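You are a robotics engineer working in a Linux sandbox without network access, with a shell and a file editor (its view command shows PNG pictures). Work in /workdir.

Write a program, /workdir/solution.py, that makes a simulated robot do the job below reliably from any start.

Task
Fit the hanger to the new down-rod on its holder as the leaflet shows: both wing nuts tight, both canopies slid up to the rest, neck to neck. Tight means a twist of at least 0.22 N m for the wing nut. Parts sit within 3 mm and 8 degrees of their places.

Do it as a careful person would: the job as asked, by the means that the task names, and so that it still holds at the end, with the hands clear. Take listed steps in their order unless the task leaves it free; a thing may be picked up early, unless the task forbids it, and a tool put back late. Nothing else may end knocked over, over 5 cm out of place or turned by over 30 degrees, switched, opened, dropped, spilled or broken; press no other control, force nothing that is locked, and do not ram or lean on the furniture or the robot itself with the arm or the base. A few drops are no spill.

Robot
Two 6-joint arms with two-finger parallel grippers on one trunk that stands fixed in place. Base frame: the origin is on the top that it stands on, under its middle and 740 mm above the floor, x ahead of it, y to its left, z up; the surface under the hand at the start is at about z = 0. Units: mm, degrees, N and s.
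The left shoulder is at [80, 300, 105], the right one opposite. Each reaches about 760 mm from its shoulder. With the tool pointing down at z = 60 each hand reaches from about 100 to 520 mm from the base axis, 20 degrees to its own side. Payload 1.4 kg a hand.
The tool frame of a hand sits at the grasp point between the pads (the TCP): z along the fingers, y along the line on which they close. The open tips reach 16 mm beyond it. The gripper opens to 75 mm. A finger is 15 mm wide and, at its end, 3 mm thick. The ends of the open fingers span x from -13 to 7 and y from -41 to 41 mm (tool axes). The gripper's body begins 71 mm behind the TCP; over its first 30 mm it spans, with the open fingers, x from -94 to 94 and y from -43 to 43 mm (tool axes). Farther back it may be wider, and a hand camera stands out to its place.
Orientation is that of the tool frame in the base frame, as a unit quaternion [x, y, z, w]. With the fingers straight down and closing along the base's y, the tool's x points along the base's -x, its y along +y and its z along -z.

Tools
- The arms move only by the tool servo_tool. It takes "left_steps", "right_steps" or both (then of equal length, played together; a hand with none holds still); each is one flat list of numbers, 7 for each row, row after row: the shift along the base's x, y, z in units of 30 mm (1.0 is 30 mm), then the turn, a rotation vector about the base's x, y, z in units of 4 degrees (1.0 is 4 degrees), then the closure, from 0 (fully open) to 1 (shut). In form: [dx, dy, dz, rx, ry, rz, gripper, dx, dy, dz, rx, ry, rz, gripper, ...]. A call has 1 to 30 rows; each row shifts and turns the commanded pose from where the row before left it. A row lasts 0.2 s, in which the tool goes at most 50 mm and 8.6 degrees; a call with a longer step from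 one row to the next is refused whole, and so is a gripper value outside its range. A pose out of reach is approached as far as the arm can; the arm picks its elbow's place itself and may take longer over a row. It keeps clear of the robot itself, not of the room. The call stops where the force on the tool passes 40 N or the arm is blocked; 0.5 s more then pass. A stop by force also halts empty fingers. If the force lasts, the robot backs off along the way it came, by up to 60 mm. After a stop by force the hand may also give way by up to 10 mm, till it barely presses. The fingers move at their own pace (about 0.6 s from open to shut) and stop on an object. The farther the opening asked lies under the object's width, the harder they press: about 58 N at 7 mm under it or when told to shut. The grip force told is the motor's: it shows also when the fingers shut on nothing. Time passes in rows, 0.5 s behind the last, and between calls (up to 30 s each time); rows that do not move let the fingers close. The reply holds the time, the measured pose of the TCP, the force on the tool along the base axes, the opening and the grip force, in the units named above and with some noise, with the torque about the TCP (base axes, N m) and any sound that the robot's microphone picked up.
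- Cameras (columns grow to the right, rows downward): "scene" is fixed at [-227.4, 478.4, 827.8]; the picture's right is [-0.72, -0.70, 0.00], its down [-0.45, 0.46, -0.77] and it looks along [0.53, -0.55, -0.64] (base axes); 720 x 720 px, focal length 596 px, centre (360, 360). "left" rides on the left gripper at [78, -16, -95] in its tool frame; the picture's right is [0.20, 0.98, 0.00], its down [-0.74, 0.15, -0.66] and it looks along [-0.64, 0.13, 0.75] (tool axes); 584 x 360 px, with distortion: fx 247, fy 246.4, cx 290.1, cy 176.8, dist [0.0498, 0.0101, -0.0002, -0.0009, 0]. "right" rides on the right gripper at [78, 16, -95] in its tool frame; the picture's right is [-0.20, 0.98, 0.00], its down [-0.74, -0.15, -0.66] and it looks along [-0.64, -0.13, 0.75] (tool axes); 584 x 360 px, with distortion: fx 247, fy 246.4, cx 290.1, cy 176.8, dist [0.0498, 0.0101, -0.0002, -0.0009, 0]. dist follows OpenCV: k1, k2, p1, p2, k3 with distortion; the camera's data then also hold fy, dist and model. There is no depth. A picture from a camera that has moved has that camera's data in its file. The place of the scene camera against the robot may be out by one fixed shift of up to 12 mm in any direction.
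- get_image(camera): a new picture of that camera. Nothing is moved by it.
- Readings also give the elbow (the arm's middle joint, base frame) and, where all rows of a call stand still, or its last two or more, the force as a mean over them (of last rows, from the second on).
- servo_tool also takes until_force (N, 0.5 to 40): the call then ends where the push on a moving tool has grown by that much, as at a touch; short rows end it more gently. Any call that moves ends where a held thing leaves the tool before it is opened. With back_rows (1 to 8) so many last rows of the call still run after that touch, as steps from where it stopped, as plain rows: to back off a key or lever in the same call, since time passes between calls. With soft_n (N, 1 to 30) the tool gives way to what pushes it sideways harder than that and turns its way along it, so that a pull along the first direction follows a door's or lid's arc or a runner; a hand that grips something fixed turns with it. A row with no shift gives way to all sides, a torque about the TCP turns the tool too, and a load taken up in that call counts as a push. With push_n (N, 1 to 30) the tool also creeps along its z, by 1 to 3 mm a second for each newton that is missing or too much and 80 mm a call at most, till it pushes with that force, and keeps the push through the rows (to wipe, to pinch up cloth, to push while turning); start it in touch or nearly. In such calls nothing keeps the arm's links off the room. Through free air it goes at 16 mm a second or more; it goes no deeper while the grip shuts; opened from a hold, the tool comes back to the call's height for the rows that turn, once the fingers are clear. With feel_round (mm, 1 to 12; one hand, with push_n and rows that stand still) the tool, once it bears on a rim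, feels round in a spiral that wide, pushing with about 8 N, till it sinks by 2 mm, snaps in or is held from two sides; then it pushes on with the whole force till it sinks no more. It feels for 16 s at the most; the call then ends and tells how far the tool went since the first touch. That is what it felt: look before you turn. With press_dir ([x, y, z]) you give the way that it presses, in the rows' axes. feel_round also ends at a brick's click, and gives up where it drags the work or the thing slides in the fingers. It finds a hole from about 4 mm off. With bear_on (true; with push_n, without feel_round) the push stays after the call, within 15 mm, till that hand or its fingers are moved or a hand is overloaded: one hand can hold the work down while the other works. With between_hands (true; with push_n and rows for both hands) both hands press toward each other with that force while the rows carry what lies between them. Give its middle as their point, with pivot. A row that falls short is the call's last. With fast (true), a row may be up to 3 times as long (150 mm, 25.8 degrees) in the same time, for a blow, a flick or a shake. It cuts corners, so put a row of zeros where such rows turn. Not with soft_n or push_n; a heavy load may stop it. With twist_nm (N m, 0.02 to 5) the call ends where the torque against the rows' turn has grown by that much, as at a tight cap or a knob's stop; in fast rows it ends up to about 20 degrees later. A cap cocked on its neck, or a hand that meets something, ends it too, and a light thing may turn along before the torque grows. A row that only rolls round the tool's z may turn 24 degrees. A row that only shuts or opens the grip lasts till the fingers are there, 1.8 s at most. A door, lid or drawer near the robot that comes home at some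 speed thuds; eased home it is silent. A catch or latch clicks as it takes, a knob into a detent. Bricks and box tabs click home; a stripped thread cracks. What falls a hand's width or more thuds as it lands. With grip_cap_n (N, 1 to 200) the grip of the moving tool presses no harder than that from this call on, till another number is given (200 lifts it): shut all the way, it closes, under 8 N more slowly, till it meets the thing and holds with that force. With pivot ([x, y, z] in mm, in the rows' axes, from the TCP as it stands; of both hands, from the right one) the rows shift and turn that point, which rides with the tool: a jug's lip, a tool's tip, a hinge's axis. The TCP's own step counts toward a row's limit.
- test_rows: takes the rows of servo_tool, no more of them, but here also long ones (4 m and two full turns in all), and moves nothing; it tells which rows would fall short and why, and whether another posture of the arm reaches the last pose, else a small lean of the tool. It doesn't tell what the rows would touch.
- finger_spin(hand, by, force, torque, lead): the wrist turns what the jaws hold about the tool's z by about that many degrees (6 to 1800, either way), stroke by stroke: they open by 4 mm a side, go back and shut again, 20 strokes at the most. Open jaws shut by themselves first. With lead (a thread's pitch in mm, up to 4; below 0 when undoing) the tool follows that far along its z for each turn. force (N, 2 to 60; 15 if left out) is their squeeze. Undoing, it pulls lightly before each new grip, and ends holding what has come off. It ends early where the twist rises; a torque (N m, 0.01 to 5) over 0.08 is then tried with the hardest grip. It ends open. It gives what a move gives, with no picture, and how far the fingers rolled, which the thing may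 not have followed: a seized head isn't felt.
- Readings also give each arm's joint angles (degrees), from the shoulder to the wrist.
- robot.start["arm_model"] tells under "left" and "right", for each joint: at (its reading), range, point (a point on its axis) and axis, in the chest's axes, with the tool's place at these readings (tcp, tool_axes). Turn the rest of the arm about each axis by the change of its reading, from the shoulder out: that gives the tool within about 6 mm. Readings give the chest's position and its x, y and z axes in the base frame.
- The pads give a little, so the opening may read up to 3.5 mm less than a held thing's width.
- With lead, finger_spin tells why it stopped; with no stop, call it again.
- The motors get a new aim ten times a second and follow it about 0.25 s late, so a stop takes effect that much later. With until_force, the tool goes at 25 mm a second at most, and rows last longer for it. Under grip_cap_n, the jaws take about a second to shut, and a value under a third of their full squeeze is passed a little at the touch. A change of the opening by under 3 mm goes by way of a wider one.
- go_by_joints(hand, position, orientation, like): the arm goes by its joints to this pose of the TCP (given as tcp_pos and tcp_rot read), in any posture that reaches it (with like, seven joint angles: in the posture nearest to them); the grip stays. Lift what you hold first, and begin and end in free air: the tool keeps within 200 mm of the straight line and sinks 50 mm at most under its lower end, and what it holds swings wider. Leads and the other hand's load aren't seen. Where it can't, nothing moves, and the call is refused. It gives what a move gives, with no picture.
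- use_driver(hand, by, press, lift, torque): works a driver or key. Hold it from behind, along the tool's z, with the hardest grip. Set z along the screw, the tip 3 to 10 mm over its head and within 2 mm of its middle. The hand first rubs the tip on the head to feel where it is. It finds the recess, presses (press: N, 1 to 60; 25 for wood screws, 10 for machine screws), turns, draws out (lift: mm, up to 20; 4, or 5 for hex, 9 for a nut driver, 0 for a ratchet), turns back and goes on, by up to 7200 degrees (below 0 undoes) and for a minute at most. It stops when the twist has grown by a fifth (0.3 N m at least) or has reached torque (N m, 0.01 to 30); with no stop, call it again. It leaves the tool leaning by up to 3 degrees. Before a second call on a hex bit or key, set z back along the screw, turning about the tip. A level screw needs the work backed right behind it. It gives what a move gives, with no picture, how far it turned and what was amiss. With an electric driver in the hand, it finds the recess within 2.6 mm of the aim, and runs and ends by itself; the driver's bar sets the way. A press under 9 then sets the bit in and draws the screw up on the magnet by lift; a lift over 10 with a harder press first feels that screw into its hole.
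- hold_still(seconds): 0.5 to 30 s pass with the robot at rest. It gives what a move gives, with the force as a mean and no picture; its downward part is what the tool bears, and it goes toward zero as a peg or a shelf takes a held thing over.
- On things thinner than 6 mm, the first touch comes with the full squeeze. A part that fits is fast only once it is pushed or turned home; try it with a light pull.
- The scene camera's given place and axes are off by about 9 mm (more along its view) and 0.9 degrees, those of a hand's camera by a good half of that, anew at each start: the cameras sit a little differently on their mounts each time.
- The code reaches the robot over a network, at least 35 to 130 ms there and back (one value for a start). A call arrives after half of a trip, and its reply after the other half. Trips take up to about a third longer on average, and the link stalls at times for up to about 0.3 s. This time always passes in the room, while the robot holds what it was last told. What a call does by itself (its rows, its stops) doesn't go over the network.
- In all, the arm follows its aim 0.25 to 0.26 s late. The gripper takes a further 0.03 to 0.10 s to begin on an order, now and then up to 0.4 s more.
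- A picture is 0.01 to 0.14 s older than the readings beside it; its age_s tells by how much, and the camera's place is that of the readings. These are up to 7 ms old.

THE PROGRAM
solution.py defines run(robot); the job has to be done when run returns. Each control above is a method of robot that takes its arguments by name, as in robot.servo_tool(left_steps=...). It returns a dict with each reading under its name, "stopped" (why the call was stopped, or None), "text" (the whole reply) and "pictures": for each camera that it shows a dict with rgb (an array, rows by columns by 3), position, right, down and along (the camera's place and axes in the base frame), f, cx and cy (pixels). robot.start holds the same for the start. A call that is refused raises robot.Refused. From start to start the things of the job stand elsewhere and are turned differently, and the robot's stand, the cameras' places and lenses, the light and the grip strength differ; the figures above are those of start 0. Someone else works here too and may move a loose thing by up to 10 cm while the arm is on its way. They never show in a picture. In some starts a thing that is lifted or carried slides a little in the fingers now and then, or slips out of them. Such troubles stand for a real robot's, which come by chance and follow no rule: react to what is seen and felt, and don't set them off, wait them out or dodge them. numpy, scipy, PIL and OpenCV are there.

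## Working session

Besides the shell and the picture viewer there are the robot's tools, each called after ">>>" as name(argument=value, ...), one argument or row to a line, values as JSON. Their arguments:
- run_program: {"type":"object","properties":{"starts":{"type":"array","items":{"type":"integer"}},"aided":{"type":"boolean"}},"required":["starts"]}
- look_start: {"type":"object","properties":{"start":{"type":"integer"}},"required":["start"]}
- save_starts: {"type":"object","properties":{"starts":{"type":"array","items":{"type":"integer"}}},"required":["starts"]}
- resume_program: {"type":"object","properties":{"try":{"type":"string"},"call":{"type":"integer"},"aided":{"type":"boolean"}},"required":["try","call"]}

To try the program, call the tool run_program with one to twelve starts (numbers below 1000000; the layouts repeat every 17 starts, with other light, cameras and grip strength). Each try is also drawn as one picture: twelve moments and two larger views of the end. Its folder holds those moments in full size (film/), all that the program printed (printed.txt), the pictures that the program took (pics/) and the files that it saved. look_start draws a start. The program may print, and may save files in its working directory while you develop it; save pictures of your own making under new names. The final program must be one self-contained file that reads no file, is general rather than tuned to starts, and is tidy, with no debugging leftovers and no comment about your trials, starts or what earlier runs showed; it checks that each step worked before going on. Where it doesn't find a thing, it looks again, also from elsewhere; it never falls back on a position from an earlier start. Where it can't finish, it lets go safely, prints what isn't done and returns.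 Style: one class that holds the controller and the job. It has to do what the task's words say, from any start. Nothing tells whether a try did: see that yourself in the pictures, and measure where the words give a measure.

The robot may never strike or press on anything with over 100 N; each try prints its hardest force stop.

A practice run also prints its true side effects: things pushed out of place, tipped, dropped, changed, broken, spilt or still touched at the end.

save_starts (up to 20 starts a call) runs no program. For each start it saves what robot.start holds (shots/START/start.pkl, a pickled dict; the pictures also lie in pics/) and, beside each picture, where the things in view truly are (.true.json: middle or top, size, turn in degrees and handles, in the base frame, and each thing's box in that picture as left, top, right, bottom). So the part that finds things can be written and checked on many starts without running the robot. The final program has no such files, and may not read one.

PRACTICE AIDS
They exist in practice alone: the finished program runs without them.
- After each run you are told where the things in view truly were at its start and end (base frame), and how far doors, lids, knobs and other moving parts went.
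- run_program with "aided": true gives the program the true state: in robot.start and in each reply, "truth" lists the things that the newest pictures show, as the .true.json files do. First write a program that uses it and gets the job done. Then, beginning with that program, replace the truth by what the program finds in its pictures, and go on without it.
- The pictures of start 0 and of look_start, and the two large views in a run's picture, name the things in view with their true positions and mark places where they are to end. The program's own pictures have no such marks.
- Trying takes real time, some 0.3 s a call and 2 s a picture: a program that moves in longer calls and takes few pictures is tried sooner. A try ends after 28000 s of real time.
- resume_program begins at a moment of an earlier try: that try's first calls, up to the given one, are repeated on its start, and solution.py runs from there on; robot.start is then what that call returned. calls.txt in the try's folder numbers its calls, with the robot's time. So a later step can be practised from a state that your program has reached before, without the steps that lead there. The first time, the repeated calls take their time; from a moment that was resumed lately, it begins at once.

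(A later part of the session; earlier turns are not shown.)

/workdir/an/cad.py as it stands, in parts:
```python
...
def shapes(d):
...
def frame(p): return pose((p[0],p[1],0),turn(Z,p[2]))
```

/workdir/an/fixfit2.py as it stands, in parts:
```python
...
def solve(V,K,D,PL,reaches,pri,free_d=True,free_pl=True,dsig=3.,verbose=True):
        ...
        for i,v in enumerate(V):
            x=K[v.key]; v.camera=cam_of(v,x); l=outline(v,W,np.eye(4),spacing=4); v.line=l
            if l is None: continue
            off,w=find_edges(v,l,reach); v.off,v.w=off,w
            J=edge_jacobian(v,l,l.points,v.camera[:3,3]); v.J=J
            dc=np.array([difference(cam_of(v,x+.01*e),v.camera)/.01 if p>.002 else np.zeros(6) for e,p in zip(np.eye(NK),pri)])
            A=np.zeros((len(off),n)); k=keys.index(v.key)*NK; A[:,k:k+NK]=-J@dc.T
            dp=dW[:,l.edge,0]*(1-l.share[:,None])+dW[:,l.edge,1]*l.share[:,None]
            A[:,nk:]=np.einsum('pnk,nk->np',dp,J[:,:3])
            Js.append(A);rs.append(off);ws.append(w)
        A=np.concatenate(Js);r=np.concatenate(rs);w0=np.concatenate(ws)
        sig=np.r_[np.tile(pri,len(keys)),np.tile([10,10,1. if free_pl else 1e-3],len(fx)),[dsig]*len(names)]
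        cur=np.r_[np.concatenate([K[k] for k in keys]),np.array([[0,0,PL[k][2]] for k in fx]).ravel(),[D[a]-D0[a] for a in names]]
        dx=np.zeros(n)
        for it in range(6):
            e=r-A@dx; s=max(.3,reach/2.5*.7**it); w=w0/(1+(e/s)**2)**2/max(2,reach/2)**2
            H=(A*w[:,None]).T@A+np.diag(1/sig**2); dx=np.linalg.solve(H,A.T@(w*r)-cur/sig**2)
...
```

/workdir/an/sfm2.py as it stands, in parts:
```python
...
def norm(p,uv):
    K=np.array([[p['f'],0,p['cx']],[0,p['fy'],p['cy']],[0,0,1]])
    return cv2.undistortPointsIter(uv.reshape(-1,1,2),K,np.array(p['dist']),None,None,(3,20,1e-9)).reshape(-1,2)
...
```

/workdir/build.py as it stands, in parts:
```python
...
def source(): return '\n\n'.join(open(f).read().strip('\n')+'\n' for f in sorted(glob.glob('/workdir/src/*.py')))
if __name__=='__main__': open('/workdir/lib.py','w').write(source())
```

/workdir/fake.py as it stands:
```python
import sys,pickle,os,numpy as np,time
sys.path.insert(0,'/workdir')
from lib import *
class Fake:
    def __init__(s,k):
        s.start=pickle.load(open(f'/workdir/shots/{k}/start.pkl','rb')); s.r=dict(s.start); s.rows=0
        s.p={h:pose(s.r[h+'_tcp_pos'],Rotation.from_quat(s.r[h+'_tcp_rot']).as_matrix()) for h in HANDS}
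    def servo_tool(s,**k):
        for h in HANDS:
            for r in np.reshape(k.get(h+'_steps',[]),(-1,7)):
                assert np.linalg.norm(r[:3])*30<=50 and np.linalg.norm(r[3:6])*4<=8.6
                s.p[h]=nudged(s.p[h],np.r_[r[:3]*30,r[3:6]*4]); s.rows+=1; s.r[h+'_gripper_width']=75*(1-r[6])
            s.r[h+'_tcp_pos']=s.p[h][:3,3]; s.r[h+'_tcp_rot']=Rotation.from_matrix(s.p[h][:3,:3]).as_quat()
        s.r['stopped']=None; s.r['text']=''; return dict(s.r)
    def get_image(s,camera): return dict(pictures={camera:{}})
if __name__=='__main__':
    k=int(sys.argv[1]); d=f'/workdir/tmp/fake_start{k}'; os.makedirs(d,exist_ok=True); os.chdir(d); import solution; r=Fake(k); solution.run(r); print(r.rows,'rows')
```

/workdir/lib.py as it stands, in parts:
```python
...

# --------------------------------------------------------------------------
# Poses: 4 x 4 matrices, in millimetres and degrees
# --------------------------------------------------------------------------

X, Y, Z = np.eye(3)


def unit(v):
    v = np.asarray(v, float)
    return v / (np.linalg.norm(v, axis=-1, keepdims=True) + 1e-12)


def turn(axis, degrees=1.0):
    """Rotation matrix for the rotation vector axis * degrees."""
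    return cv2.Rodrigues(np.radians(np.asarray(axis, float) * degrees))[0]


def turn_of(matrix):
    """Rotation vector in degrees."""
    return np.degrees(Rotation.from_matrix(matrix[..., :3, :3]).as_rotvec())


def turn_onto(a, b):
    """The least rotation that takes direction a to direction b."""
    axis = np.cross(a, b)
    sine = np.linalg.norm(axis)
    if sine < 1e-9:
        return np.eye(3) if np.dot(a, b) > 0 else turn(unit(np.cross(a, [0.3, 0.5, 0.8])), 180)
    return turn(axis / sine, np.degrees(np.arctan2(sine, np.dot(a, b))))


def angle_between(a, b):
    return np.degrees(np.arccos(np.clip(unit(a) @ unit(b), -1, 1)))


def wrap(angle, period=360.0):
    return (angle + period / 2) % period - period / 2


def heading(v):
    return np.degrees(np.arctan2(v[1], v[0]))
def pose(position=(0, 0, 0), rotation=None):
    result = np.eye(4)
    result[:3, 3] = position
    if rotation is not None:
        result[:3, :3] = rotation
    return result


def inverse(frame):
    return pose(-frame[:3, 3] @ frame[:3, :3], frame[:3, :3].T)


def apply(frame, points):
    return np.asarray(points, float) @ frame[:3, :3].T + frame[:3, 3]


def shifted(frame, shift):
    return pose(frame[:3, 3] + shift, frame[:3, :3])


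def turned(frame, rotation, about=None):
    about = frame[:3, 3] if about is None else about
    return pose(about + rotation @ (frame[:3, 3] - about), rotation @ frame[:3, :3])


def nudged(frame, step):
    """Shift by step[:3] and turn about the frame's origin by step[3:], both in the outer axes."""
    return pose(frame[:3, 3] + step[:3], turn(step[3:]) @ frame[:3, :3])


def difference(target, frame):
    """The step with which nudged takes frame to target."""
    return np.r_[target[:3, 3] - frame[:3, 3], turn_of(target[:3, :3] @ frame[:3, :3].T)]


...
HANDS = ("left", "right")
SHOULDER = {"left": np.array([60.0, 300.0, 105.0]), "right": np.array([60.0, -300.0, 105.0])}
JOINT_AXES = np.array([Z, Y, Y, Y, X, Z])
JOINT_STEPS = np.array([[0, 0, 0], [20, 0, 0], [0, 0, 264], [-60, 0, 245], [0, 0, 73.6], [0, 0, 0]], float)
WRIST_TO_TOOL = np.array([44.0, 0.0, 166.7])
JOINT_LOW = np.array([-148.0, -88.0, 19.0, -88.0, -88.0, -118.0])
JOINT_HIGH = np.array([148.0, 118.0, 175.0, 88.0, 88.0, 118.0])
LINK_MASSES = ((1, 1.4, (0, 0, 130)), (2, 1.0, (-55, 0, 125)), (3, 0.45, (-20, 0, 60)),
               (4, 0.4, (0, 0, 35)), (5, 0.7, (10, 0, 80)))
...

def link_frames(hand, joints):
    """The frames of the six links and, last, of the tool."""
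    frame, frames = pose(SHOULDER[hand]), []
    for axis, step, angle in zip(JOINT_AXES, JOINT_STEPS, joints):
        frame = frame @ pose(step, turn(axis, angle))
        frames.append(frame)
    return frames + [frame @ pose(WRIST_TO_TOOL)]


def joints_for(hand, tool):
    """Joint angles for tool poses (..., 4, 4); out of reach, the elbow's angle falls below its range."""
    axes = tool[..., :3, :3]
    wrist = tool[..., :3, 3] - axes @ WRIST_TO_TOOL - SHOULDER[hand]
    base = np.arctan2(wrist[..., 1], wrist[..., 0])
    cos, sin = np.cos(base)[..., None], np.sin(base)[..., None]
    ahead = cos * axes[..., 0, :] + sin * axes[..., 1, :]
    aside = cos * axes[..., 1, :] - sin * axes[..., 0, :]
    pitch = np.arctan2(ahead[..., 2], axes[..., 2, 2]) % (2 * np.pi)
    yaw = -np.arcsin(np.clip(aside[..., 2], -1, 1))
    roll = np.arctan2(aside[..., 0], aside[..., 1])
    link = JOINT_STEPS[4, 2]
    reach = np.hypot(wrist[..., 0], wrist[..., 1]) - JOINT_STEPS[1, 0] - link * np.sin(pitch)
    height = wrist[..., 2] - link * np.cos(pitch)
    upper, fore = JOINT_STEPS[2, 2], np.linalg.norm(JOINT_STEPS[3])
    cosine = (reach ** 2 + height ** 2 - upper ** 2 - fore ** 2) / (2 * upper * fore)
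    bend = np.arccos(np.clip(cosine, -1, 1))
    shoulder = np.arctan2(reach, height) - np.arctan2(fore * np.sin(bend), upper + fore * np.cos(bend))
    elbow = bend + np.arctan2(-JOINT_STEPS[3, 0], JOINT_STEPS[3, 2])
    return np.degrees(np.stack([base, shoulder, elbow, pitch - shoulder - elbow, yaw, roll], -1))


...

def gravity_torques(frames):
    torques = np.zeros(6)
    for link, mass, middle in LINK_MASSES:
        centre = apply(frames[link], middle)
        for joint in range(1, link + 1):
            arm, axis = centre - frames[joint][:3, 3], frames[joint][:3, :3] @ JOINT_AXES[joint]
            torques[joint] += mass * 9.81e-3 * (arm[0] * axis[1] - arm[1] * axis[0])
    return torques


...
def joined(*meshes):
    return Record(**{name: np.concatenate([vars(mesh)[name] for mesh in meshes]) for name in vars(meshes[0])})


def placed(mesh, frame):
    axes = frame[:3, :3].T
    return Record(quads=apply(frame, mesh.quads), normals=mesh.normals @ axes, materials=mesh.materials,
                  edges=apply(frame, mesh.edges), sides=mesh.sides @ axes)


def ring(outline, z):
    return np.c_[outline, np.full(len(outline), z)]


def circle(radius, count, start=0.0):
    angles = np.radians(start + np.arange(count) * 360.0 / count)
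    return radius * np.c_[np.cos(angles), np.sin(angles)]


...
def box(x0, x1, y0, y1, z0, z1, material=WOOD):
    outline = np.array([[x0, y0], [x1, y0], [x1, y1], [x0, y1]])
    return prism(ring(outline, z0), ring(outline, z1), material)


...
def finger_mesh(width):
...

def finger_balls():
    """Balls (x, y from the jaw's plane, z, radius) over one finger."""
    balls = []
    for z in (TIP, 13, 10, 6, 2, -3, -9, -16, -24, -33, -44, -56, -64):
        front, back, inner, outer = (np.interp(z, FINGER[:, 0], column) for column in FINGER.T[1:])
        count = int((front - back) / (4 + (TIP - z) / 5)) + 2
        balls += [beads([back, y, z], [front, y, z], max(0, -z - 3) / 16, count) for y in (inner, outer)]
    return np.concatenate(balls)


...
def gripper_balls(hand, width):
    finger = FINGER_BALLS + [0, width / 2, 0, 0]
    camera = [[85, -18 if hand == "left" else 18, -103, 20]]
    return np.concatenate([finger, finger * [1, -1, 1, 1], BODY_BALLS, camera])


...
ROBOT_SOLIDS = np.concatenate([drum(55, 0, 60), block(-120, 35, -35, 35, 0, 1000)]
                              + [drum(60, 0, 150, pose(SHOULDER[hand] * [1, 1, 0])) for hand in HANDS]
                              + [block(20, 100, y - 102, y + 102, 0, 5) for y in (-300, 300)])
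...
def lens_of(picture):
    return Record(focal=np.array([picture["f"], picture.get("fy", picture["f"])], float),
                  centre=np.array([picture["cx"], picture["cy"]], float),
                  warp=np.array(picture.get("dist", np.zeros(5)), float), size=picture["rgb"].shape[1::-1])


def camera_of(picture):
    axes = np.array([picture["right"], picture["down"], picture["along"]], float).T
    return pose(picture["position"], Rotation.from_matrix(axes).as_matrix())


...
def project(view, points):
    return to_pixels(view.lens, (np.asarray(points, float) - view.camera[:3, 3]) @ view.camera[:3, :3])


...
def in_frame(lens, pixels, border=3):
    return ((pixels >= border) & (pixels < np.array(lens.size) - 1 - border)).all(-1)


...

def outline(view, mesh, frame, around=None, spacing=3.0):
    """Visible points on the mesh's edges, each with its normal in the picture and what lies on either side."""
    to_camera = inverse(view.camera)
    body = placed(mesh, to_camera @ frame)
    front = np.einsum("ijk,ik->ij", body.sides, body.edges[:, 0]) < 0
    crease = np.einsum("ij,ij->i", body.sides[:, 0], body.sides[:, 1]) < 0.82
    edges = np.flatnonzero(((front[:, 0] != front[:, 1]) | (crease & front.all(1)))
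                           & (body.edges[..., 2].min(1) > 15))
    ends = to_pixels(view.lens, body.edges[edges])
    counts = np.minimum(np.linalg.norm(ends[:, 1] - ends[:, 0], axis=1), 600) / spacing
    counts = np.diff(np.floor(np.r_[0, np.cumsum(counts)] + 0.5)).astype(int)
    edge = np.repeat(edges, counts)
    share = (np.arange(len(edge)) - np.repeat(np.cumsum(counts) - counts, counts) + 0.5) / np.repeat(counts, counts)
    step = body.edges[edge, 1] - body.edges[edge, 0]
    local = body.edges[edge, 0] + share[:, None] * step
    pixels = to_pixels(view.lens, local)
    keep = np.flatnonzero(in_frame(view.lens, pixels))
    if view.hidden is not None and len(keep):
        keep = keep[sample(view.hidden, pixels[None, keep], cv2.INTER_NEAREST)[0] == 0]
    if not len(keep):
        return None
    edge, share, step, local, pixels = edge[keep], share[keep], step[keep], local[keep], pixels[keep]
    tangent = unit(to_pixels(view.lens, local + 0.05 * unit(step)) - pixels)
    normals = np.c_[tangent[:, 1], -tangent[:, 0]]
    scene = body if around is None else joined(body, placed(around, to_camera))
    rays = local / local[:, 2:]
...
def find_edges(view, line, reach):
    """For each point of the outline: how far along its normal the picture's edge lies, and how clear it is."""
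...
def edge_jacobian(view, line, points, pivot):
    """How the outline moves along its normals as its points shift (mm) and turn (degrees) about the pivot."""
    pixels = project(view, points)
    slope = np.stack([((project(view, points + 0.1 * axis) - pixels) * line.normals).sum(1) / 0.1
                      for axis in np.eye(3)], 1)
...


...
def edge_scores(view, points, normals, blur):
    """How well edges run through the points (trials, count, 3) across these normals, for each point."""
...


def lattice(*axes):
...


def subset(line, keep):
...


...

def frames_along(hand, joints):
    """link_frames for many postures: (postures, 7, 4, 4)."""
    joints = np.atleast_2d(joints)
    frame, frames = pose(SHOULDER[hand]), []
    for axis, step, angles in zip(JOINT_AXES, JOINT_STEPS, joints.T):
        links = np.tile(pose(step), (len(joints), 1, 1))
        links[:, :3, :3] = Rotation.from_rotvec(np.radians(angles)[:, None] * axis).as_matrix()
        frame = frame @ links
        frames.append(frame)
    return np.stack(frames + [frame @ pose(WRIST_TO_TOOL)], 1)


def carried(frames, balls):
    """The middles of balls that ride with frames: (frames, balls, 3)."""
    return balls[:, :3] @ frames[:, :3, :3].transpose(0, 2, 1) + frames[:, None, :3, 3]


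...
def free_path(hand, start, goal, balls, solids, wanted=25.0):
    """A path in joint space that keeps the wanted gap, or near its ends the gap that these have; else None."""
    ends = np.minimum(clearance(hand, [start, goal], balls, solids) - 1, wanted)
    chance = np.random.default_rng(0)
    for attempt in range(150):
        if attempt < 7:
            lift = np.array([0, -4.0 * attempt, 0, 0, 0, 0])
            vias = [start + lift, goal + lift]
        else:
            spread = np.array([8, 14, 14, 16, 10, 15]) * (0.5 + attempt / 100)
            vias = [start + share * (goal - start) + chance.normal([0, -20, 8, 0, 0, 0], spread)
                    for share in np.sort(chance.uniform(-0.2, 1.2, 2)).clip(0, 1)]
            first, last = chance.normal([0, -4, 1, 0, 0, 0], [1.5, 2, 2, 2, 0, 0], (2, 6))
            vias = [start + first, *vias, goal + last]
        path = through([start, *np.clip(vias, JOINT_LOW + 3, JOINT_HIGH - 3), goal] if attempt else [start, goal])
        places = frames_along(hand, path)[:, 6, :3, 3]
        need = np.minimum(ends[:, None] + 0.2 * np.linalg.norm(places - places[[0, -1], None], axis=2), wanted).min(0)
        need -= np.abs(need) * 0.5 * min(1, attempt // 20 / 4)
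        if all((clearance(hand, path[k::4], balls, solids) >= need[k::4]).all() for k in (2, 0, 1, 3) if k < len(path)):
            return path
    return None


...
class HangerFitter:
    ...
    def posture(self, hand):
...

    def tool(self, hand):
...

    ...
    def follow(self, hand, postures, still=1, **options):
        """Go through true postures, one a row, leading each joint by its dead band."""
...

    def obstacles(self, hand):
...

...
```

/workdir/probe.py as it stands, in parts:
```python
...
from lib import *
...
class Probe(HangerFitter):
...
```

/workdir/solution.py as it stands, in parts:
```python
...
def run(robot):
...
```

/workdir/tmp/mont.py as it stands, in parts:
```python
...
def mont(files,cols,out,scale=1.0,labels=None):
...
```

```bash
cd /workdir; cat > tmp/t.py <<'E'
import sys; sys.path.insert(0,'/workdir')
from fake import *
import probe, solution, io, contextlib
from probe import *
for k,last in ((18,[28.28,51.18,41.58,67.42,2.52,27.95]),(24,[17.78,44.32,60.52,41.06,-1.43,-5.2]),(31,[5.25,47.82,53.34,57.26,-11.94,62.87])):
    d=f'/workdir/tmp/fake_start{k}'; os.makedirs(d,exist_ok=True); os.chdir(d); P=[]
    def fol(s,hand,postures,still=1,**o):
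        P.append((hand,s.posture(hand),np.array(postures))); return HangerFitter.follow(s,hand,postures,still,**o)
    Probe.follow=fol
    with contextlib.redirect_stdout(io.StringIO()): solution.run(Fake(k%17))
    h,q0,p=min(P,key=lambda t:np.abs(t[1]-last).max()); print(k,np.abs(q0-last).max().round(1),len(p),'min elbow',p[:,2].min().round(),'goal',p[-1])
    fr=frames_along(h,p); c=carried(fr[:,6],gripper_balls(h,75)); i=c[...,0].max(1).argmax(); print('  max x',c[i][c[i,:,0].argmax()],'row',i,'elbow',p[:,2].round())
E
python tmp/t.py
```

```text
18 2.1 18 min elbow 39.0 goal [ 24.47  37.26  68.79  68.17  13.76 102.83]
  max x [572.21 486.4  188.24] row 0 elbow [39. 39. 40. 42. 45. 47. 50. 52. 55. 57. 60. 63. 65. 68. 69. 69. 69. 69.]
24 0.9 7 min elbow 45.0 goal [28.07 49.67 45.5  68.33  0.91 36.85]
  max x [ 637.59 -160.85  155.19] row 0 elbow [59. 56. 53. 51. 48. 46. 45.]
31 0.4 20 min elbow 53.0 goal [-31.88  23.41  78.36  60.49   2.68 -40.43]
  max x [657.24 369.4  190.17] row 0 elbow [53. 53. 53. 53. 55. 57. 59. 61. 64. 66. 68. 70. 72. 74. 76. 78. 78. 78. 78. 78.]
```

```bash
cd /workdir; cat >> tmp/t.py <<'E'
    stop={18:[16.4,70,13.7,79.1,-9.4,30.1],24:[15.1,62.4,20.3,69,24.5,41.6],31:[15.2,52.2,35.4,65.3,6.1,-37.8]}[k]
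    s=Probe(Fake(k%17)); s.bench=pose((455.5,LS[k%17]+157,0))
    for g in sorted([t[2][-1] for t in P if t[0]==h],key=lambda q:np.abs(q-stop)[:4].max())[:2]:
        p=free_path(h,np.array(last),g,gripper_balls(h,75),s.obstacles(h),32); c=carried(frames_along(h,p)[:,6],gripper_balls(h,75)); i=c[...,0].max(1).argmax()
        print('   goal',g,'n',len(p),'min elbow',p[:,2].min().round(),'max x',c[i][c[i,:,0].argmax()])
E
python tmp/t.py | grep "   goal"
```

```text
   goal [28.31 52.06 39.44 68.76  2.53 27.84] n 2 min elbow 39.0 max x [576.08 488.48 153.45]
   goal [ 26.86  53.12  42.38  62.88  20.46 -54.57] n 17 min elbow 42.0 max x [626.9  542.16 162.75]
   goal [ 19.22  55.93  31.9   76.08 -18.52 -43.07] n 13 min elbow 32.0 max x [ 649.37 -153.99  162.01]
   goal [28.07 49.67 45.5  68.33  0.91 36.85] n 8 min elbow 45.0 max x [ 648.04 -168.83  161.93]
   goal [ 14.3   56.87  37.47  62.88   4.64 -38.74] n 20 min elbow 37.0 max x [674.31 425.04 150.23]
   goal [  5.27  47.87  53.06  56.92 -12.36  63.13] n 2 min elbow 53.0 max x [661.53 369.79 152.12]
```

```bash
cd /workdir; python - <<'E'
import re
s=open('src/a_geometry.py').read()
a=s.index('def link_frames'); b=s.index('def joints_for')
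s=s[:a]+'''def link_frames(root, joints):
    """For postures (..., 6): the frames (..., 7, 4, 4) of the six links and, last, of the tool."""
    angles = np.radians(joints)[..., None, None]
    links = np.tile(np.eye(4), np.shape(joints) + (1, 1))
    links[..., :3, :3] += np.sin(angles) * JOINT_SPINS + (1 - np.cos(angles)) * (JOINT_SPINS @ JOINT_SPINS)
    links[..., :3, 3] = JOINT_STEPS
    frames = [root]
    for joint in range(6):
        frames.append(frames[-1] @ links[..., joint, :, :])
    return np.stack(frames[1:] + [frames[-1] @ pose(WRIST_TO_TOOL)], -3)


def tool_at(root, joints):
    return link_frames(root, joints)[..., -1, :, :]


'''+s[b:]
s=s.replace('def joints_for(hand, tool):','def joints_for(root, tool):').replace('''    axes = tool[..., :3, :3]
    wrist = tool[..., :3, 3] - axes @ WRIST_TO_TOOL - SHOULDER[hand]
''','''    tool = inverse(root) @ tool
    axes = tool[..., :3, :3]
    wrist = tool[..., :3, 3] - axes @ WRIST_TO_TOOL
''')
s=s.replace('''SHOULDER = {"left": np.array([60.0, 300.0, 105.0]), "right": np.array([60.0, -300.0, 105.0])}''','''ROOTS = {"left": pose((60, 300, 105)), "right": pose((60, -300, 105))}''')
s=s.replace('''JOINT_STEPS =''','''JOINT_SPINS = np.cross(np.eye(3), JOINT_AXES[:, None])
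JOINT_STEPS =''',1)
a=s.index('def gravity_torques'); b=s.index('# ---',a)
s=s[:a]+'''def gravity_torques(joints):
    frames = link_frames(np.eye(4), joints)
    axes = np.einsum("...ijk,ik->...ij", frames[..., :6, :3, :3], JOINT_AXES)
    torques = np.zeros(np.shape(joints))
    for link, mass, middle in LINK_MASSES:
        levers = (frames[..., link, :3, :] @ np.r_[middle, 1])[..., None, :] - frames[..., :6, :3, 3]
        torques[..., :link + 1] += mass * 9.81e-3 * np.cross(levers, axes)[..., :link + 1, 2]
    return torques


'''+s[b:]
s=s.replace('JOINT_LOW = np.array([-148.0, -88.0, 19.0,','JOINT_LOW = np.array([-148.0, -88.0, 30.0,')
open('src/a_geometry.py','w').write(s)
s=open('src/b_models.py').read()
s=s.replace('pose(SHOULDER[hand] * [1, 1, 0])) for hand in HANDS]','pose((60, y, 0))) for y in (-300, 300)]')
s=s.replace('''def finger_balls():''','''def gripper_mask(view, tool, width):
    """Where the gripper covers its own camera's picture."""
    mask = np.zeros(view.rgb.shape[:2], np.uint8)
    roots = [box(-60, 8, *sorted((side * width / 2, side * (width / 2 + 27))), -68, -47) for side in (-1, 1)]
    for quad in project(view, apply(tool, joined(finger_mesh(width), *roots).quads)):
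        cv2.fillConvexPoly(mask, np.round(quad.clip(-2000, 2000) * 8).astype(np.int32), 1, shift=3)
    mask[int(project(view, apply(tool, [[-5, -40, -60], [-5, 40, -60]]))[:, 1].min()) - 12:] = 1
    return cv2.dilate(mask, cv2.getStructuringElement(cv2.MORPH_ELLIPSE, (5, 5)))


def finger_balls():''')
open('src/b_models.py','w').write(s)
s=open('src/d_planning.py').read()
a=s.index('def frames_along'); b=s.index('def carried'); s=s[:a]+s[b:]
s=s.replace('frames_along(hand, joints)','link_frames(root, np.atleast_2d(joints))').replace('frames_along(hand, path)[:, 6, :3, 3]','tool_at(root, path)[:, :3, 3]').replace('(hand, ','(root, ')
open('src/d_planning.py','w').write(s)
s=open('src/c_vision.py').read()
s=s.replace('def outline(view, mesh, frame, around=None, spacing=3.0):','def outline(view, mesh, frame, around=None, spacing=3.0, border=3):')
s=s.replace('''    keep = np.flatnonzero(in_frame(view.lens, pixels))
    if view.hidden is not None and len(keep):''','''    keep = np.flatnonzero(in_frame(view.lens, pixels, border))
    if view.hidden is not None and len(keep) and border > 0:''')
s+='''

# --------------------------------------------------------------------------
# Fitting poses. A spread is a matrix (6, n) that takes n unit errors to a step of the pose.
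# --------------------------------------------------------------------------


def spread_of(*sizes):
    return np.diag(np.array(sizes, float))


def trial_scores(views, lines, frame, steps, blur):
    """The number of outline points that lie on edges, for each step away from the frame."""
    rotations = Rotation.from_rotvec(np.radians(steps[:, 3:])).as_matrix() @ frame[:3, :3]
    scores = np.zeros(len(steps))
    for view, line in zip(views, lines):
        if line is not None:
            points = line.points.astype(np.float32) @ rotations.transpose(0, 2, 1).astype(np.float32)
            scores += edge_scores(view, points + (frame[:3, 3] + steps[:, :3])[:, None], line.normals, blur).sum(1)
    return scores


def search(views, lines, frame, spread, blurs, count=1500):
    """The errors within the spread with which the outlines match the edges best, by narrowing random trials."""
    chance = np.random.default_rng(0)
    basis = np.linalg.svd(spread, full_matrices=False)[2]
    trials = chance.normal(0, 1.2, (2 * count, len(basis)))
    for stage, blur in enumerate(blurs):
        scores = trial_scores(views, lines, frame, trials @ basis @ spread.T, blur)
        scores *= 1 - 0.004 * (trials ** 2).sum(1)
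        best = trials[np.argsort(-scores)[:count // (25 * (stage + 1))]]
        pairs = best[chance.integers(len(best), size=(3, count))]
        trials = np.r_[best, pairs[0] + 0.25 * (pairs[1] - pairs[2])
                       + chance.normal(0, 0.12 / (stage + 1), pairs[0].shape)]
    return best[0] @ basis


def fit(views, mesh, frame, spread, reaches=(4, 2, 2), around=None, errors=None, spacing=3.0, keep=None):
    """Bring the mesh's outline onto the edges in the views, near the frame within the spread."""
    errors = np.zeros(spread.shape[1]) if errors is None else errors
    firmness, support, total = np.eye(len(errors)), 0.0, 0
    for reach in reaches:
        current = nudged(frame, spread @ errors)
        found = []
        for view in views:
            line = outline(view, mesh, current, around, spacing)
            if line is not None and keep is not None:
                line = subset(line, keep(line)) if keep(line).any() else None
            if line is not None:
                slopes = edge_jacobian(view, line, apply(current, line.points), current[:3, 3])
                found.append((slopes @ spread, *find_edges(view, line, reach)))
        if not found:
            break
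        slopes, offsets, clarity = (np.concatenate(column) for column in zip(*found))
        step = np.zeros(len(errors))
        for tolerance in np.maximum(reach * np.array([0.7, 0.5, 0.35, 0.25, 0.25]), 0.7):
            weights = clarity / (1 + ((offsets - slopes @ step) / tolerance) ** 2) ** 2 * spacing / 3
            firmness = np.eye(len(errors)) + (slopes.T * weights) @ slopes
            step = np.linalg.solve(firmness, slopes.T @ (weights * offsets) - errors)
        errors = errors + step
        support, total = (clarity * (np.abs(offsets - slopes @ step) < 0.9)).sum(), len(offsets)
    doubt = np.linalg.inv(firmness)
    return Record(frame=nudged(frame, spread @ errors), errors=errors, doubt=doubt, support=support, total=total,
                  share=support / max(total, 1), spread=spread @ np.linalg.cholesky(doubt))
'''
open('src/c_vision.py','w').write(s)
E
cat > an/common.py <<'E'
import sys; sys.path.insert(0,'/workdir'); sys.path.insert(0,'/workdir/tmp')
import build; open('/workdir/lib.py','w').write(build.source())
from lib import *
from mont import mont
import pickle,glob,time,json,re
np.set_printoptions(linewidth=200,suppress=True,precision=2)
LS=[-150,150,-250,150,150,50,0,-450,50,150,-400,-100,-100,150,47,-250,51]
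NOM=pickle.load(open('/workdir/an/fing.pk','rb'))[2]
def load(run,pat='s*.pkl'):
    V=[]
    for f in sorted(glob.glob(f'/workdir/runs/{run}/{pat}')):
        p=pickle.load(open(f,'rb'))
        if p['cam']=='scene': continue
        h=p['cam']; s=p['state']
        v=Record(hand=h,rgb=p['rgb'],lens=lens_of(p),given=camera_of(p),camera=camera_of(p),hidden=None,fields={},name=f.split('/')[-1][:-4],run=run,width=s[h+'_gripper_width'],tool=pose(s[h+'_tcp_pos'],Rotation.from_quat(s[h+'_tcp_rot']).as_matrix()),tag=p.get('tag'),truth=p.get('truth'),aim=p.get('aim'))
        v.q=joints_for(ROOTS[h],v.given@inverse(NOM[h])); V.append(v)
    return V
def draw(view,lines,scale=2,crop=None,col=(0,255,255),gamma=1):
    im=view.rgb[...,::-1]; x0,y0,x1,y1=crop or (0,0,*view.lens.size)
    im=cv2.resize(cv2.getRectSubPix(np.ascontiguousarray(im),(int(x1-x0),int(y1-y0)),(x0+(int(x1-x0)-1)/2,y0+(int(y1-y0)-1)/2)),None,fx=scale,fy=scale,interpolation=cv2.INTER_CUBIC)
    if gamma!=1: im=(255*(im/255.)**gamma).astype(np.uint8)
    for k,l in enumerate(lines):
        if l is None: continue
        px=l.pixels if hasattr(l,'pixels') else l
        for p in (px-[x0,y0]+0.5)*scale-0.5: cv2.circle(im,(int(np.clip(p[0],-1e4,1e4)*16),int(np.clip(p[1],-1e4,1e4)*16)),12,[col,(255,0,255),(0,0,255),(255,255,0)][k%4],-1,cv2.LINE_AA,4)
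    return im
E
cat > an/cal1.py <<'E'
from cad import *
D={'hw':25.5,'hh':39.,'paf':14.5,'pd':2.5,'sp':63.4,'hy1':27.3,'hy0':-90.8,'hb':7.5,'ry1':-203.8,'ry0':-217.5,'rh':43.,'ci':10.6,'co':19.5,'ch':53.6,'tx':120.7,'ty':74.2,'th':7.5,'rx0':-112.,'rx1':-79.3,'rby':37.8,'rbw':3.8,'rbh':15.3,'gro':12.,'gri':9.,'grh':11.,'grx':93.9,'gry':37.7,'sw':7.8,'sl':129.,'sh':2.8,'sx':15.9,'st':3.5,'sz':11.4,'s1':47.6,'s2':91.8,'cw':7.3,'cy':95.1,'cz':3.9,'cx':18.7,'ct':7.8,'cb':7.8,'cxi':11.2,'cc':16.4,'bt':13.,'by':95.,'bh':77.,'pr':8.6,'pl':57.,'py':53.,'pz':54.,'pa':80.}
PL=dict(holder=[0,0,0],tray=[-52.6,161.5,0],rack=[-133.5,-82.2,0],cradle=[-158.7,-398.8,0],board=[63.3,-535,0])
def world(D,PL): S=shapes(D); return joined(*[placed(S[k],frame(PL[k])) for k in PL])
def silh(l): return (l.materials[:,0]!=l.materials[:,1])&(l.points[:,2]>-45)
def mount_of(V,h):
    fv=[v for v in V if v.hand==h and (v.tag=='fingers' or (v.tag is None and v.width<74))][:5]; G=lattice(*[np.arange(-15,15.1,1.5)]*3); sc=0
    for v in fv:
        v.camera=NOM[h]; v.hidden=None; l=outline(v,finger_mesh(v.width),np.eye(4)); l=subset(l,silh(l)&(l.points[:,2]>-25)); sc=sc+edge_scores(v,l.points+G[:,None],l.normals,3).mean(1); v.fields={}
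    S=spread_of(4,4,4,.3,.3,.3); x=np.r_[G[sc.argmax()]/4,0,0,0]; c=NOM[h][:3,3]
    for reach in (5,3,2,2):
        A=[];R=[];W=[]
        for v in fv:
            cur=turned(shifted(np.eye(4),(S@x)[:3]),turn((S@x)[3:]),c); v.camera=inverse(cur)@NOM[h]; l=outline(v,finger_mesh(v.width),np.eye(4)); l=subset(l,silh(l)); o,w=find_edges(v,l,reach); A.append(edge_jacobian(v,l,l.points,c)@S);R.append(o);W.append(w)
        A,R,W=map(np.concatenate,(A,R,W)); d=np.zeros(6)
        for it in range(5): w=W/(1+((R-A@d)/max(.6,reach*.7**it/2))**2)**2; d=np.linalg.solve(np.eye(6)+(A.T*w)@A,A.T@(w*R)-x)
        x=x+d
    return inverse(turned(shifted(np.eye(4),(S@x)[:3]),turn((S@x)[3:]),c))@NOM[h]
SIG=np.r_[[15,15,.5],np.tile(np.r_[[2,2,2,3,3,3],[.1]*6,[.7]*3,[.25]*3],2)]
LOCAL=spread_of(.8,.8,.8,.25,.25,.25)
def cam(v,x,st):
    e=x[3+18*HANDS.index(v.hand):][:18]; root=pose((st[0]+x[0],st[1]+x[1],0),turn(Z,x[2]))@ROOTS[v.hand]
    return tool_at(root,v.q+e[:6]+e[6:12]*v.g)@nudged(v.mount,e[12:])
if __name__=='__main__':
    W=world(D,PL); OUT={}
    for run in sys.argv[1:]:
        k=int(run.split('start')[1]); V=load(run); st=[-455.5+50*(k%17==10),-LS[k%17]-157]; x=np.zeros(39); P=np.diag(SIG**2); t0=time.time(); rep=[]
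        M={h:mount_of(V,h) for h in HANDS if any(v.hand==h for v in V)}; print(run,{h:difference(M[h],NOM[h]) for h in M})
        for v in V:
            v.mount=M[v.hand]; v.g=gravity_torques(v.q); v.camera=v.mount; v.hidden=gripper_mask(v,np.eye(4),v.width)
        for v in sorted(V,key=lambda v:v.tag!='fix'):
            C=v.camera=cam(v,x,st); J=np.array([difference(cam(v,x+.01*e,st),C)/.01 for e in np.eye(39)]).T; Sx=np.linalg.cholesky(P); S=-np.c_[J@Sx,LOCAL]
            m=placed(W,pose(-C[:3,3])); f0=pose(C[:3,3]); big=np.linalg.norm(S[3:])*4.3+np.linalg.norm(S[:3]); u=None
            if big>8:
                l=outline(v,m,f0,spacing=8,border=-40)
                if l is None: v.ok=False; continue
                u=search([v],[l],f0,S,(8,6,4,3,2))
            f=fit([v],m,f0,S,(6,4,2,2),errors=u,spacing=4); v.ok=f.share>.5 and f.support>(120 if big>8 else 30); v.fields={}
            rep.append((big,f.share,f.support,v.ok,np.linalg.norm(f.errors[-6:])))
            if v.ok: x=x+Sx@f.errors[:39]; P=Sx@f.doubt[:39,:39]@Sx.T; v.camera=nudged(C,-S@f.errors)
        rep=np.array(rep); print(' ',time.time()-t0,'ok',rep[:,3].mean(),'share',np.median(rep[:,1]),'local',np.median(rep[:,4])); print(rep[rep[:,0]>8][:8].T); print(x[:3],x[3:21],x[21:],sep='\n')
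        OUT[run]=(x,st,M,{v.name:(v.camera,v.ok) for v in V})
    pickle.dump(OUT,open('cal1.pk','wb'))
E
cd an; python cal1.py 008_start17 008_start18 008_start19 008_start23 008_start24 008_start31
```

```text
008_start17 {'left': array([ 5.61,  0.43, -7.12, -0.39,  0.16, -0.32]), 'right': array([-4.95, -3.52,  3.33, -0.07,  0.29,  0.51])}
  13.132720708847046 ok 0.8478260869565217 share 0.7113548388403873 local 2.1911625548447144
[[ 58.44  50.96]
 [  0.72   0.71]
 [365.85 574.21]
 [  1.     1.  ]
 [  0.05   0.46]]
[ 0.13 -9.87  1.56]
[-1.79 -0.06 -1.18 -1.03 -0.94 -0.23  0.    0.04  0.24  0.    0.05  0.   -0.34 -0.07 -0.81 -0.14 -0.08  0.03]
[-1.64  0.31 -1.04  2.73 -0.38 -0.68  0.    0.05  0.2   0.11  0.04  0.   -1.3  -0.09  0.7   0.1   0.06 -0.02]
008_start18 {'left': array([-0.99,  0.29,  8.67,  0.08,  0.09,  0.13])}
  6.977224826812744 ok 0.7916666666666666 share 0.601150254452 local 1.8011553464230432
[[ 55.  ]
 [  0.64]
 [563.61]
 [  1.  ]
 [  0.13]]
[17.17 -2.51 -0.05]
[ 0.93 -0.64  0.82  3.41  2.45 -0.38  0.    0.05  0.15  0.22  0.15  0.   -0.1   0.34 -1.35 -0.02 -0.16 -0.09]
[0. 0. 0. 0. 0. 0. 0. 0. 0. 0. 0. 0. 0. 0. 0. 0. 0. 0.]
008_start19 {'left': array([ 0.34,  3.75,  2.31,  0.21,  0.26, -0.03]), 'right': array([-3.87, -2.2 ,  8.75, -0.34,  0.1 , -0.23])}
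  17.614067316055298 ok 0.8854166666666666 share 0.6782619334735236 local 2.1205953182101522
[[ 61.08  45.84  10.9 ]
 [  0.86   0.61   0.72]
 [197.94 465.71 198.12]
 [  1.     1.     1.  ]
 [  0.07   0.09   2.14]]
[ 2.74 -6.81  0.1 ]
[ 0.97 -0.52 -0.68  1.19  2.37 -1.56  0.    0.07  0.29  0.2   0.04  0.01  0.34 -0.23 -0.72 -0.01  0.05  0.05]
[ 0.22 -1.07  0.9   0.11  0.41  2.3   0.    0.08  0.06  0.27 -0.02  0.    0.1   0.38 -0.71  0.01 -0.16 -0.08]
008_start23 {'left': array([-4.03, -2.26, -0.49, -0.1 , -0.01,  0.23]), 'right': array([ 5.62, -4.11, -4.84, -0.22,  0.43, -0.14])}
  17.13993263244629 ok 0.9120879120879121 share 0.7228646703969652 local 1.8436554218185013
[[ 58.09  51.47  50.2 ]
 [  0.63   0.43   0.58]
 [267.7  113.34 321.7 ]
 [  1.     0.     1.  ]
 [  0.06   0.18   0.28]]
[ 3.68 -6.45 -0.38]
[ 0.05 -0.42  0.21  1.22 -1.02 -0.49  0.    0.05  0.09  0.23  0.11  0.   -0.07 -0.03 -1.02  0.02 -0.11  0.01]
[ 0.56  1.38 -2.58  2.6   0.92  1.58  0.    0.    0.23  0.17 -0.01 -0.   -0.85  0.32  0.34  0.06  0.15 -0.1 ]
008_start24 {'left': array([-2.42,  2.13,  0.79, -0.11,  0.15,  0.32]), 'right': array([ 9.26, -2.34,  0.32, -0.3 ,  0.38, -0.12])}
  12.983063459396362 ok 0.8793103448275862 share 0.6129158371961174 local 1.4355484056850194
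[[ 61.38  49.36]
 [  0.72   0.55]
 [370.52 380.77]
 [  1.     1.  ]
 [  0.12   0.3 ]]
[-0.87 -5.87  1.89]
[-2.45 -0.34 -0.33 -2.49 -0.71 -2.47  0.    0.05  0.05  0.06  0.02  0.   -0.54 -0.22 -0.31 -0.01 -0.01  0.06]
[-1.75 -0.55 -0.39  2.1   0.8  -0.25  0.    0.06  0.21  0.22  0.1   0.   -0.11  0.33  0.11  0.14 -0.13 -0.1 ]
008_start31 {'left': array([-0.37,  1.75,  4.2 , -0.35,  0.03, -0.25])}
  8.501579523086548 ok 0.94 share 0.7115406963874331 local 1.7953509135780015
[[ 58.41   9.98]
 [  0.74   0.76]
 [211.41 271.81]
 [  1.     1.  ]
 [  0.07   1.71]]
[-6.93 -6.66  0.05]
[ 0.18 -1.15  0.34 -1.63  0.83 -1.47  0.    0.08  0.09  0.08  0.15  0.   -0.46  0.11 -0.56 -0.07 -0.16 -0.03]
[0. 0. 0. 0. 0. 0. 0. 0. 0. 0. 0. 0. 0. 0. 0. 0. 0. 0.]
```

```bash
cd /workdir; cat > an/cal2.py <<'E'
from cal1 import *
import cal1
def setup(OUT):
    V=[]
    for run,(x,st,M,C) in OUT.items():
        for v in load(run):
            v.camera,v.ok=C[v.name]
            if not v.ok or v.tag=='fingers' and v.width<74: continue
            v.mount=M[v.hand]; v.g=gravity_torques(v.q); c=v.camera; v.camera=v.mount; v.hidden=gripper_mask(v,np.eye(4),v.width); v.camera=c; v.st=st; V.append(v)
    return V
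def joint(V,XS,D,PL,reaches,shapes=shapes,LOCAL=LOCAL):
    runs=list(XS); names=list(D); fx=list(PL); D0=dict(D); n0=39*len(runs); n=n0+3*len(fx)+len(names)
    def world(D,PL): S=shapes(D); return joined(*[placed(S[k],frame(PL[k])) for k in PL])
    for reach in reaches:
        W=world(D,PL); dW=[]
        for k in fx:
            for j in range(3): p={a:list(b) for a,b in PL.items()}; p[k][j]+=.01; dW.append((world(D,p).edges-W.edges)/.01)
        for a in names: dW.append((world({**D,a:D[a]+.01},PL).edges-W.edges)/.01)
        dW=np.array(dW); B=[]
        for v in V:
            l=v.line=outline(v,W,np.eye(4),spacing=4)
            if l is None: v.info=None; continue
            off,w=find_edges(v,l,reach); J=edge_jacobian(v,l,l.points,v.camera[:3,3]); x=XS[v.run]; C=cam(v,x,v.st)
            Jx=np.array([difference(cam(v,x+.01*e,v.st),C)/.01 if (i<3 or (i-3)//18==HANDS.index(v.hand)) else np.zeros(6) for i,e in enumerate(np.eye(39))]).T
            dp=dW[:,l.edge,0]*(1-l.share[:,None])+dW[:,l.edge,1]*l.share[:,None]
            B.append([v,off,w,-J,np.einsum('pnk,nk->np',dp,J[:,:3]),Jx,difference(v.camera,C),np.zeros(6)])
        sig=np.r_[np.tile(SIG,len(runs)),[1e-3]*3,np.tile([10,10,1e-3],len(fx)-1),[2.]*len(names)]
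        cur=np.r_[np.concatenate([XS[r] for r in runs]),np.zeros(3*len(fx)),[D[a]-D0[a] for a in names]]; dx=np.zeros(n); Li=np.linalg.inv(LOCAL@LOCAL.T)
        for it in range(4):
            H=np.diag(1/sig**2); g=-cur/sig**2; back=[]
            for v,off,w0,Jc,Jd,Jx,e0,dc in B:
                e=off-Jc@dc-Jd@dx[n0:]; w=w0/(1+(e/max(.5,reach/2*.7**it))**2)**2; k=39*runs.index(v.run); idx=np.r_[k:k+39,n0:n]
                Hcc=(Jc.T*w)@Jc+Li; Hcg=np.c_[-Li@Jx,(Jc.T*w)@Jd]; gc=Jc.T@(w*off)-Li@e0
                Hgg=np.zeros((len(idx),)*2); Hgg[:39,:39]=Jx.T@Li@Jx; Hgg[39:,39:]=(Jd.T*w)@Jd; gg=np.r_[Jx.T@Li@e0,Jd.T@(w*off)]
                Hi=np.linalg.inv(Hcc); H[np.ix_(idx,idx)]+=Hgg-Hcg.T@Hi@Hcg; g[idx]+=gg-Hcg.T@Hi@gc; back.append((Hi,Hcg,gc,idx)); v.info=Hcc-Li; v.grad=(Jc,w,off,Jd)
            dx=np.linalg.solve(H,g)
            for b,(Hi,Hcg,gc,idx) in zip(B,back): b[7]=Hi@(gc-Hcg@dx[idx])
        E=[]
        for v,off,w0,Jc,Jd,Jx,e0,dc in B:
            v.camera=nudged(v.camera,dc); v.res=off-Jc@dc-Jd@dx[n0:]; v.w=w0; E.append(v.res[w0>.5]); Jc,w,off,Jd=v.grad; v.eta=Jc.T@(w*v.res); del v.grad
        for j,r in enumerate(runs): XS[r]=XS[r]+dx[39*j:39*j+39]
        for j,k in enumerate(fx): PL[k]=list(np.array(PL[k])+dx[n0+3*j:n0+3*j+3])
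        for j,a in enumerate(names): D[a]+=dx[n0+3*len(fx)+j]
        E=np.concatenate(E); print(reach,len(E),np.median(np.abs(E)).round(3),(np.abs(E)<.5).mean().round(3),flush=True)
    print({k:np.round(v,2).tolist() for k,v in PL.items()}); print({k:round(float(v),1) for k,v in D.items()})
if __name__=='__main__':
    OUT=pickle.load(open('cal1.pk','rb')); V=setup(OUT); XS={r:OUT[r][0] for r in OUT}
    joint(V,XS,D,PL,(5,4,4,3,3,2,2))
    for v in V: v.rgb=None; v.hidden=None
    pickle.dump((V,XS,D,PL),open('cal2.pk','wb'))
E
cd an; time python cal2.py
```

```text
5 166149 0.192 0.78
4 165513 0.176 0.801
4 166127 0.174 0.81
3 164943 0.166 0.826
3 166923 0.163 0.83
2 164119 0.156 0.848
2 163991 0.155 0.849
{'holder': [-0.0, 0.0, 0.0], 'tray': [-52.38, 161.11, -0.0], 'rack': [-135.13, -84.16, -0.0], 'cradle': [-160.36, -410.05, -0.0], 'board': [65.15, -539.83, 0.0]}
{'hw': 26.0, 'hh': 39.6, 'paf': 15.7, 'pd': -0.0, 'sp': 64.2, 'hy1': 25.8, 'hy0': -92.2, 'hb': 7.2, 'ry1': -207.4, 'ry0': -221.1, 'rh': 42.7, 'ci': 10.5, 'co': 19.9, 'ch': 53.4, 'tx': 122.4, 'ty': 74.9, 'th': 6.8, 'rx0': -114.4, 'rx1': -80.7, 'rby': 38.1, 'rbw': 3.8, 'rbh': 15.0, 'gro': 10.1, 'gri': 10.0, 'grh': 10.8, 'grx': 91.6, 'gry': 38.1, 'sw': 7.8, 'sl': 129.9, 'sh': 2.4, 'sx': 15.8, 'st': 3.9, 'sz': 11.4, 's1': 48.0, 's2': 92.0, 'cw': 7.9, 'cy': 95.4, 'cz': 2.5, 'cx': 18.9, 'ct': 7.9, 'cb': 7.1, 'cxi': 11.3, 'cc': 15.3, 'bt': 13.2, 'by': 91.8, 'bh': 76.8, 'pr': 6.3, 'pl': 56.0, 'py': 53.8, 'pz': 51.4, 'pa': 81.0}
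real	1m44.680s
user	1m40.762s
sys	0m2.094s
```

```bash
cd /workdir; cat >> an/common.py <<'E'
def calibrated(name='cal2.pk'):
    V,XS,D,PL=pickle.load(open('/workdir/an/'+name,'rb'))
    return V,XS,D,PL
def rgb_of(v):
    if v.rgb is None:
        v.rgb=pickle.load(open(f'/workdir/runs/{v.run}/{v.name}.pkl','rb'))['rgb']; c=v.camera; v.camera=v.mount; v.hidden=gripper_mask(v,np.eye(4),v.width); v.camera=c; v.fields={}
    return v
def seeing(V,p,border=15):
    p=np.array(p,float); out=[]
    for v in V:
        d=(p-v.camera[:3,3])@v.camera[:3,2]
        if d>20 and in_frame(v.lens,project(v,p),border): out.append((d,v))
    for d,v in sorted(out,key=lambda t:t[0]):
        px=project(v,p).astype(int)
        if not rgb_of(v).hidden[max(0,px[1]-border):px[1]+border,max(0,px[0]-border):px[0]+border].any(): yield v
def zoom(v,p,r,lines=(),size=195,gamma=.7):
    px=project(v,np.array(p,float)); s=max(4,int(r*v.lens.focal[0]/((p-v.camera[:3,3])@v.camera[:3,2]))); return draw(v,lines,size/(2*s),(px[0]-s,px[1]-s,px[0]+s,px[1]+s),gamma=gamma)
from itertools import islice
E
cat > an/z.py <<'E'
from cad import *
V,XS,D,PL=calibrated(); ims=[]
for y in (0,-64):
    p=np.array([0,y,40.]); vs=[v for v in V if 25<angle_between(v.camera[:3,3]-p,Z)<60]
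    for v in islice(seeing(vs,p),6):
        hexa=circle(15/3**.5,6)+[0,y]; ims.append(zoom(v,p,14,[project(v,ring(hexa,39.6)),project(v,ring(hexa,34.6))]))
mont(ims,6,'/workdir/tmp/a.png')
E
cd an; python z.py
```

```text
(no output)
```

View /workdir/tmp/a.png

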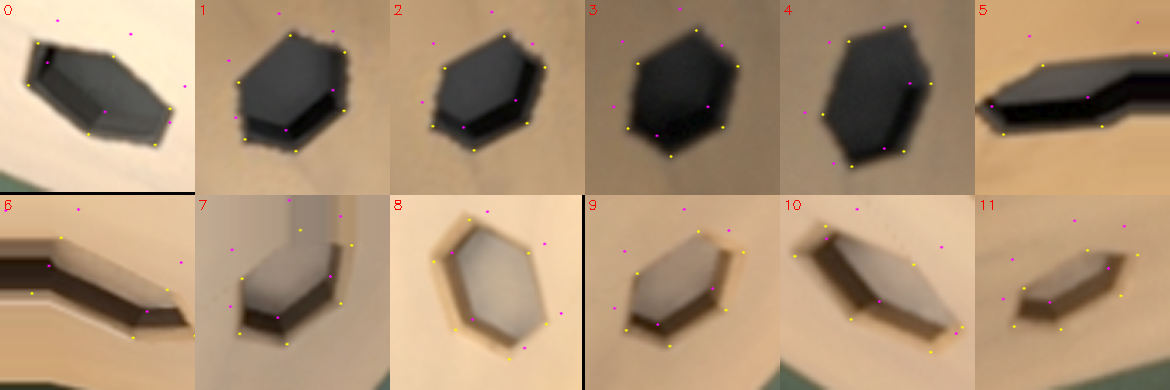

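```bash
cd /workdir; cat > an/z.py <<'E'
from cad import *
V,XS,D,PL=calibrated(); ims=[]
S=BENCH_SOLIDS[7:12]
def wire(s):
    m=box(-s[12],s[12],-s[13],s[13],-s[14],s[14]); e=placed(m,pose(s[:3],s[3:12].reshape(3,3).T)).edges
    return np.concatenate([np.linspace(a,b,int(np.linalg.norm(a-b)/4)+2) for a,b in e])
P=np.concatenate([wire(s) for s in S])
def pr(v,P): return project(v,P[(P-v.camera[:3,3])@v.camera[:3,2]>30])
def score(v,p):
    px=project(v,np.array(p,float)); return ((p-v.camera[:3,3])@v.camera[:3,2]>50) and 10<px[0]<574 and px[1]<270 and px[1]>10
vs=[v for v in V if score(v,[200,150,180]) and score(v,[70,50,60])]; print(len(vs),[(v.run[-2:],v.name) for v in vs])
for v in vs[:4]:
    rgb_of(v); g=np.concatenate([np.linspace([x,-300,z],[x,500,z],60) for x,z in ((200,180),)])
    ims.append(draw(v,[pr(v,P),pr(v,g)],1,gamma=.7)[::-1,::-1].copy())
mont(ims,2,'/workdir/tmp/a.png')
E
cd an; python z.py
```

```text
16 [('17', 's008'), ('17', 's070'), ('19', 's055'), ('19', 's062'), ('19', 's082'), ('23', 's013'), ('23', 's063'), ('23', 's064'), ('23', 's072'), ('23', 's077'), ('23', 's090'), ('24', 's009'), ('24', 's015'), ('31', 's014'), ('31', 's034'), ('31', 's036')]
```

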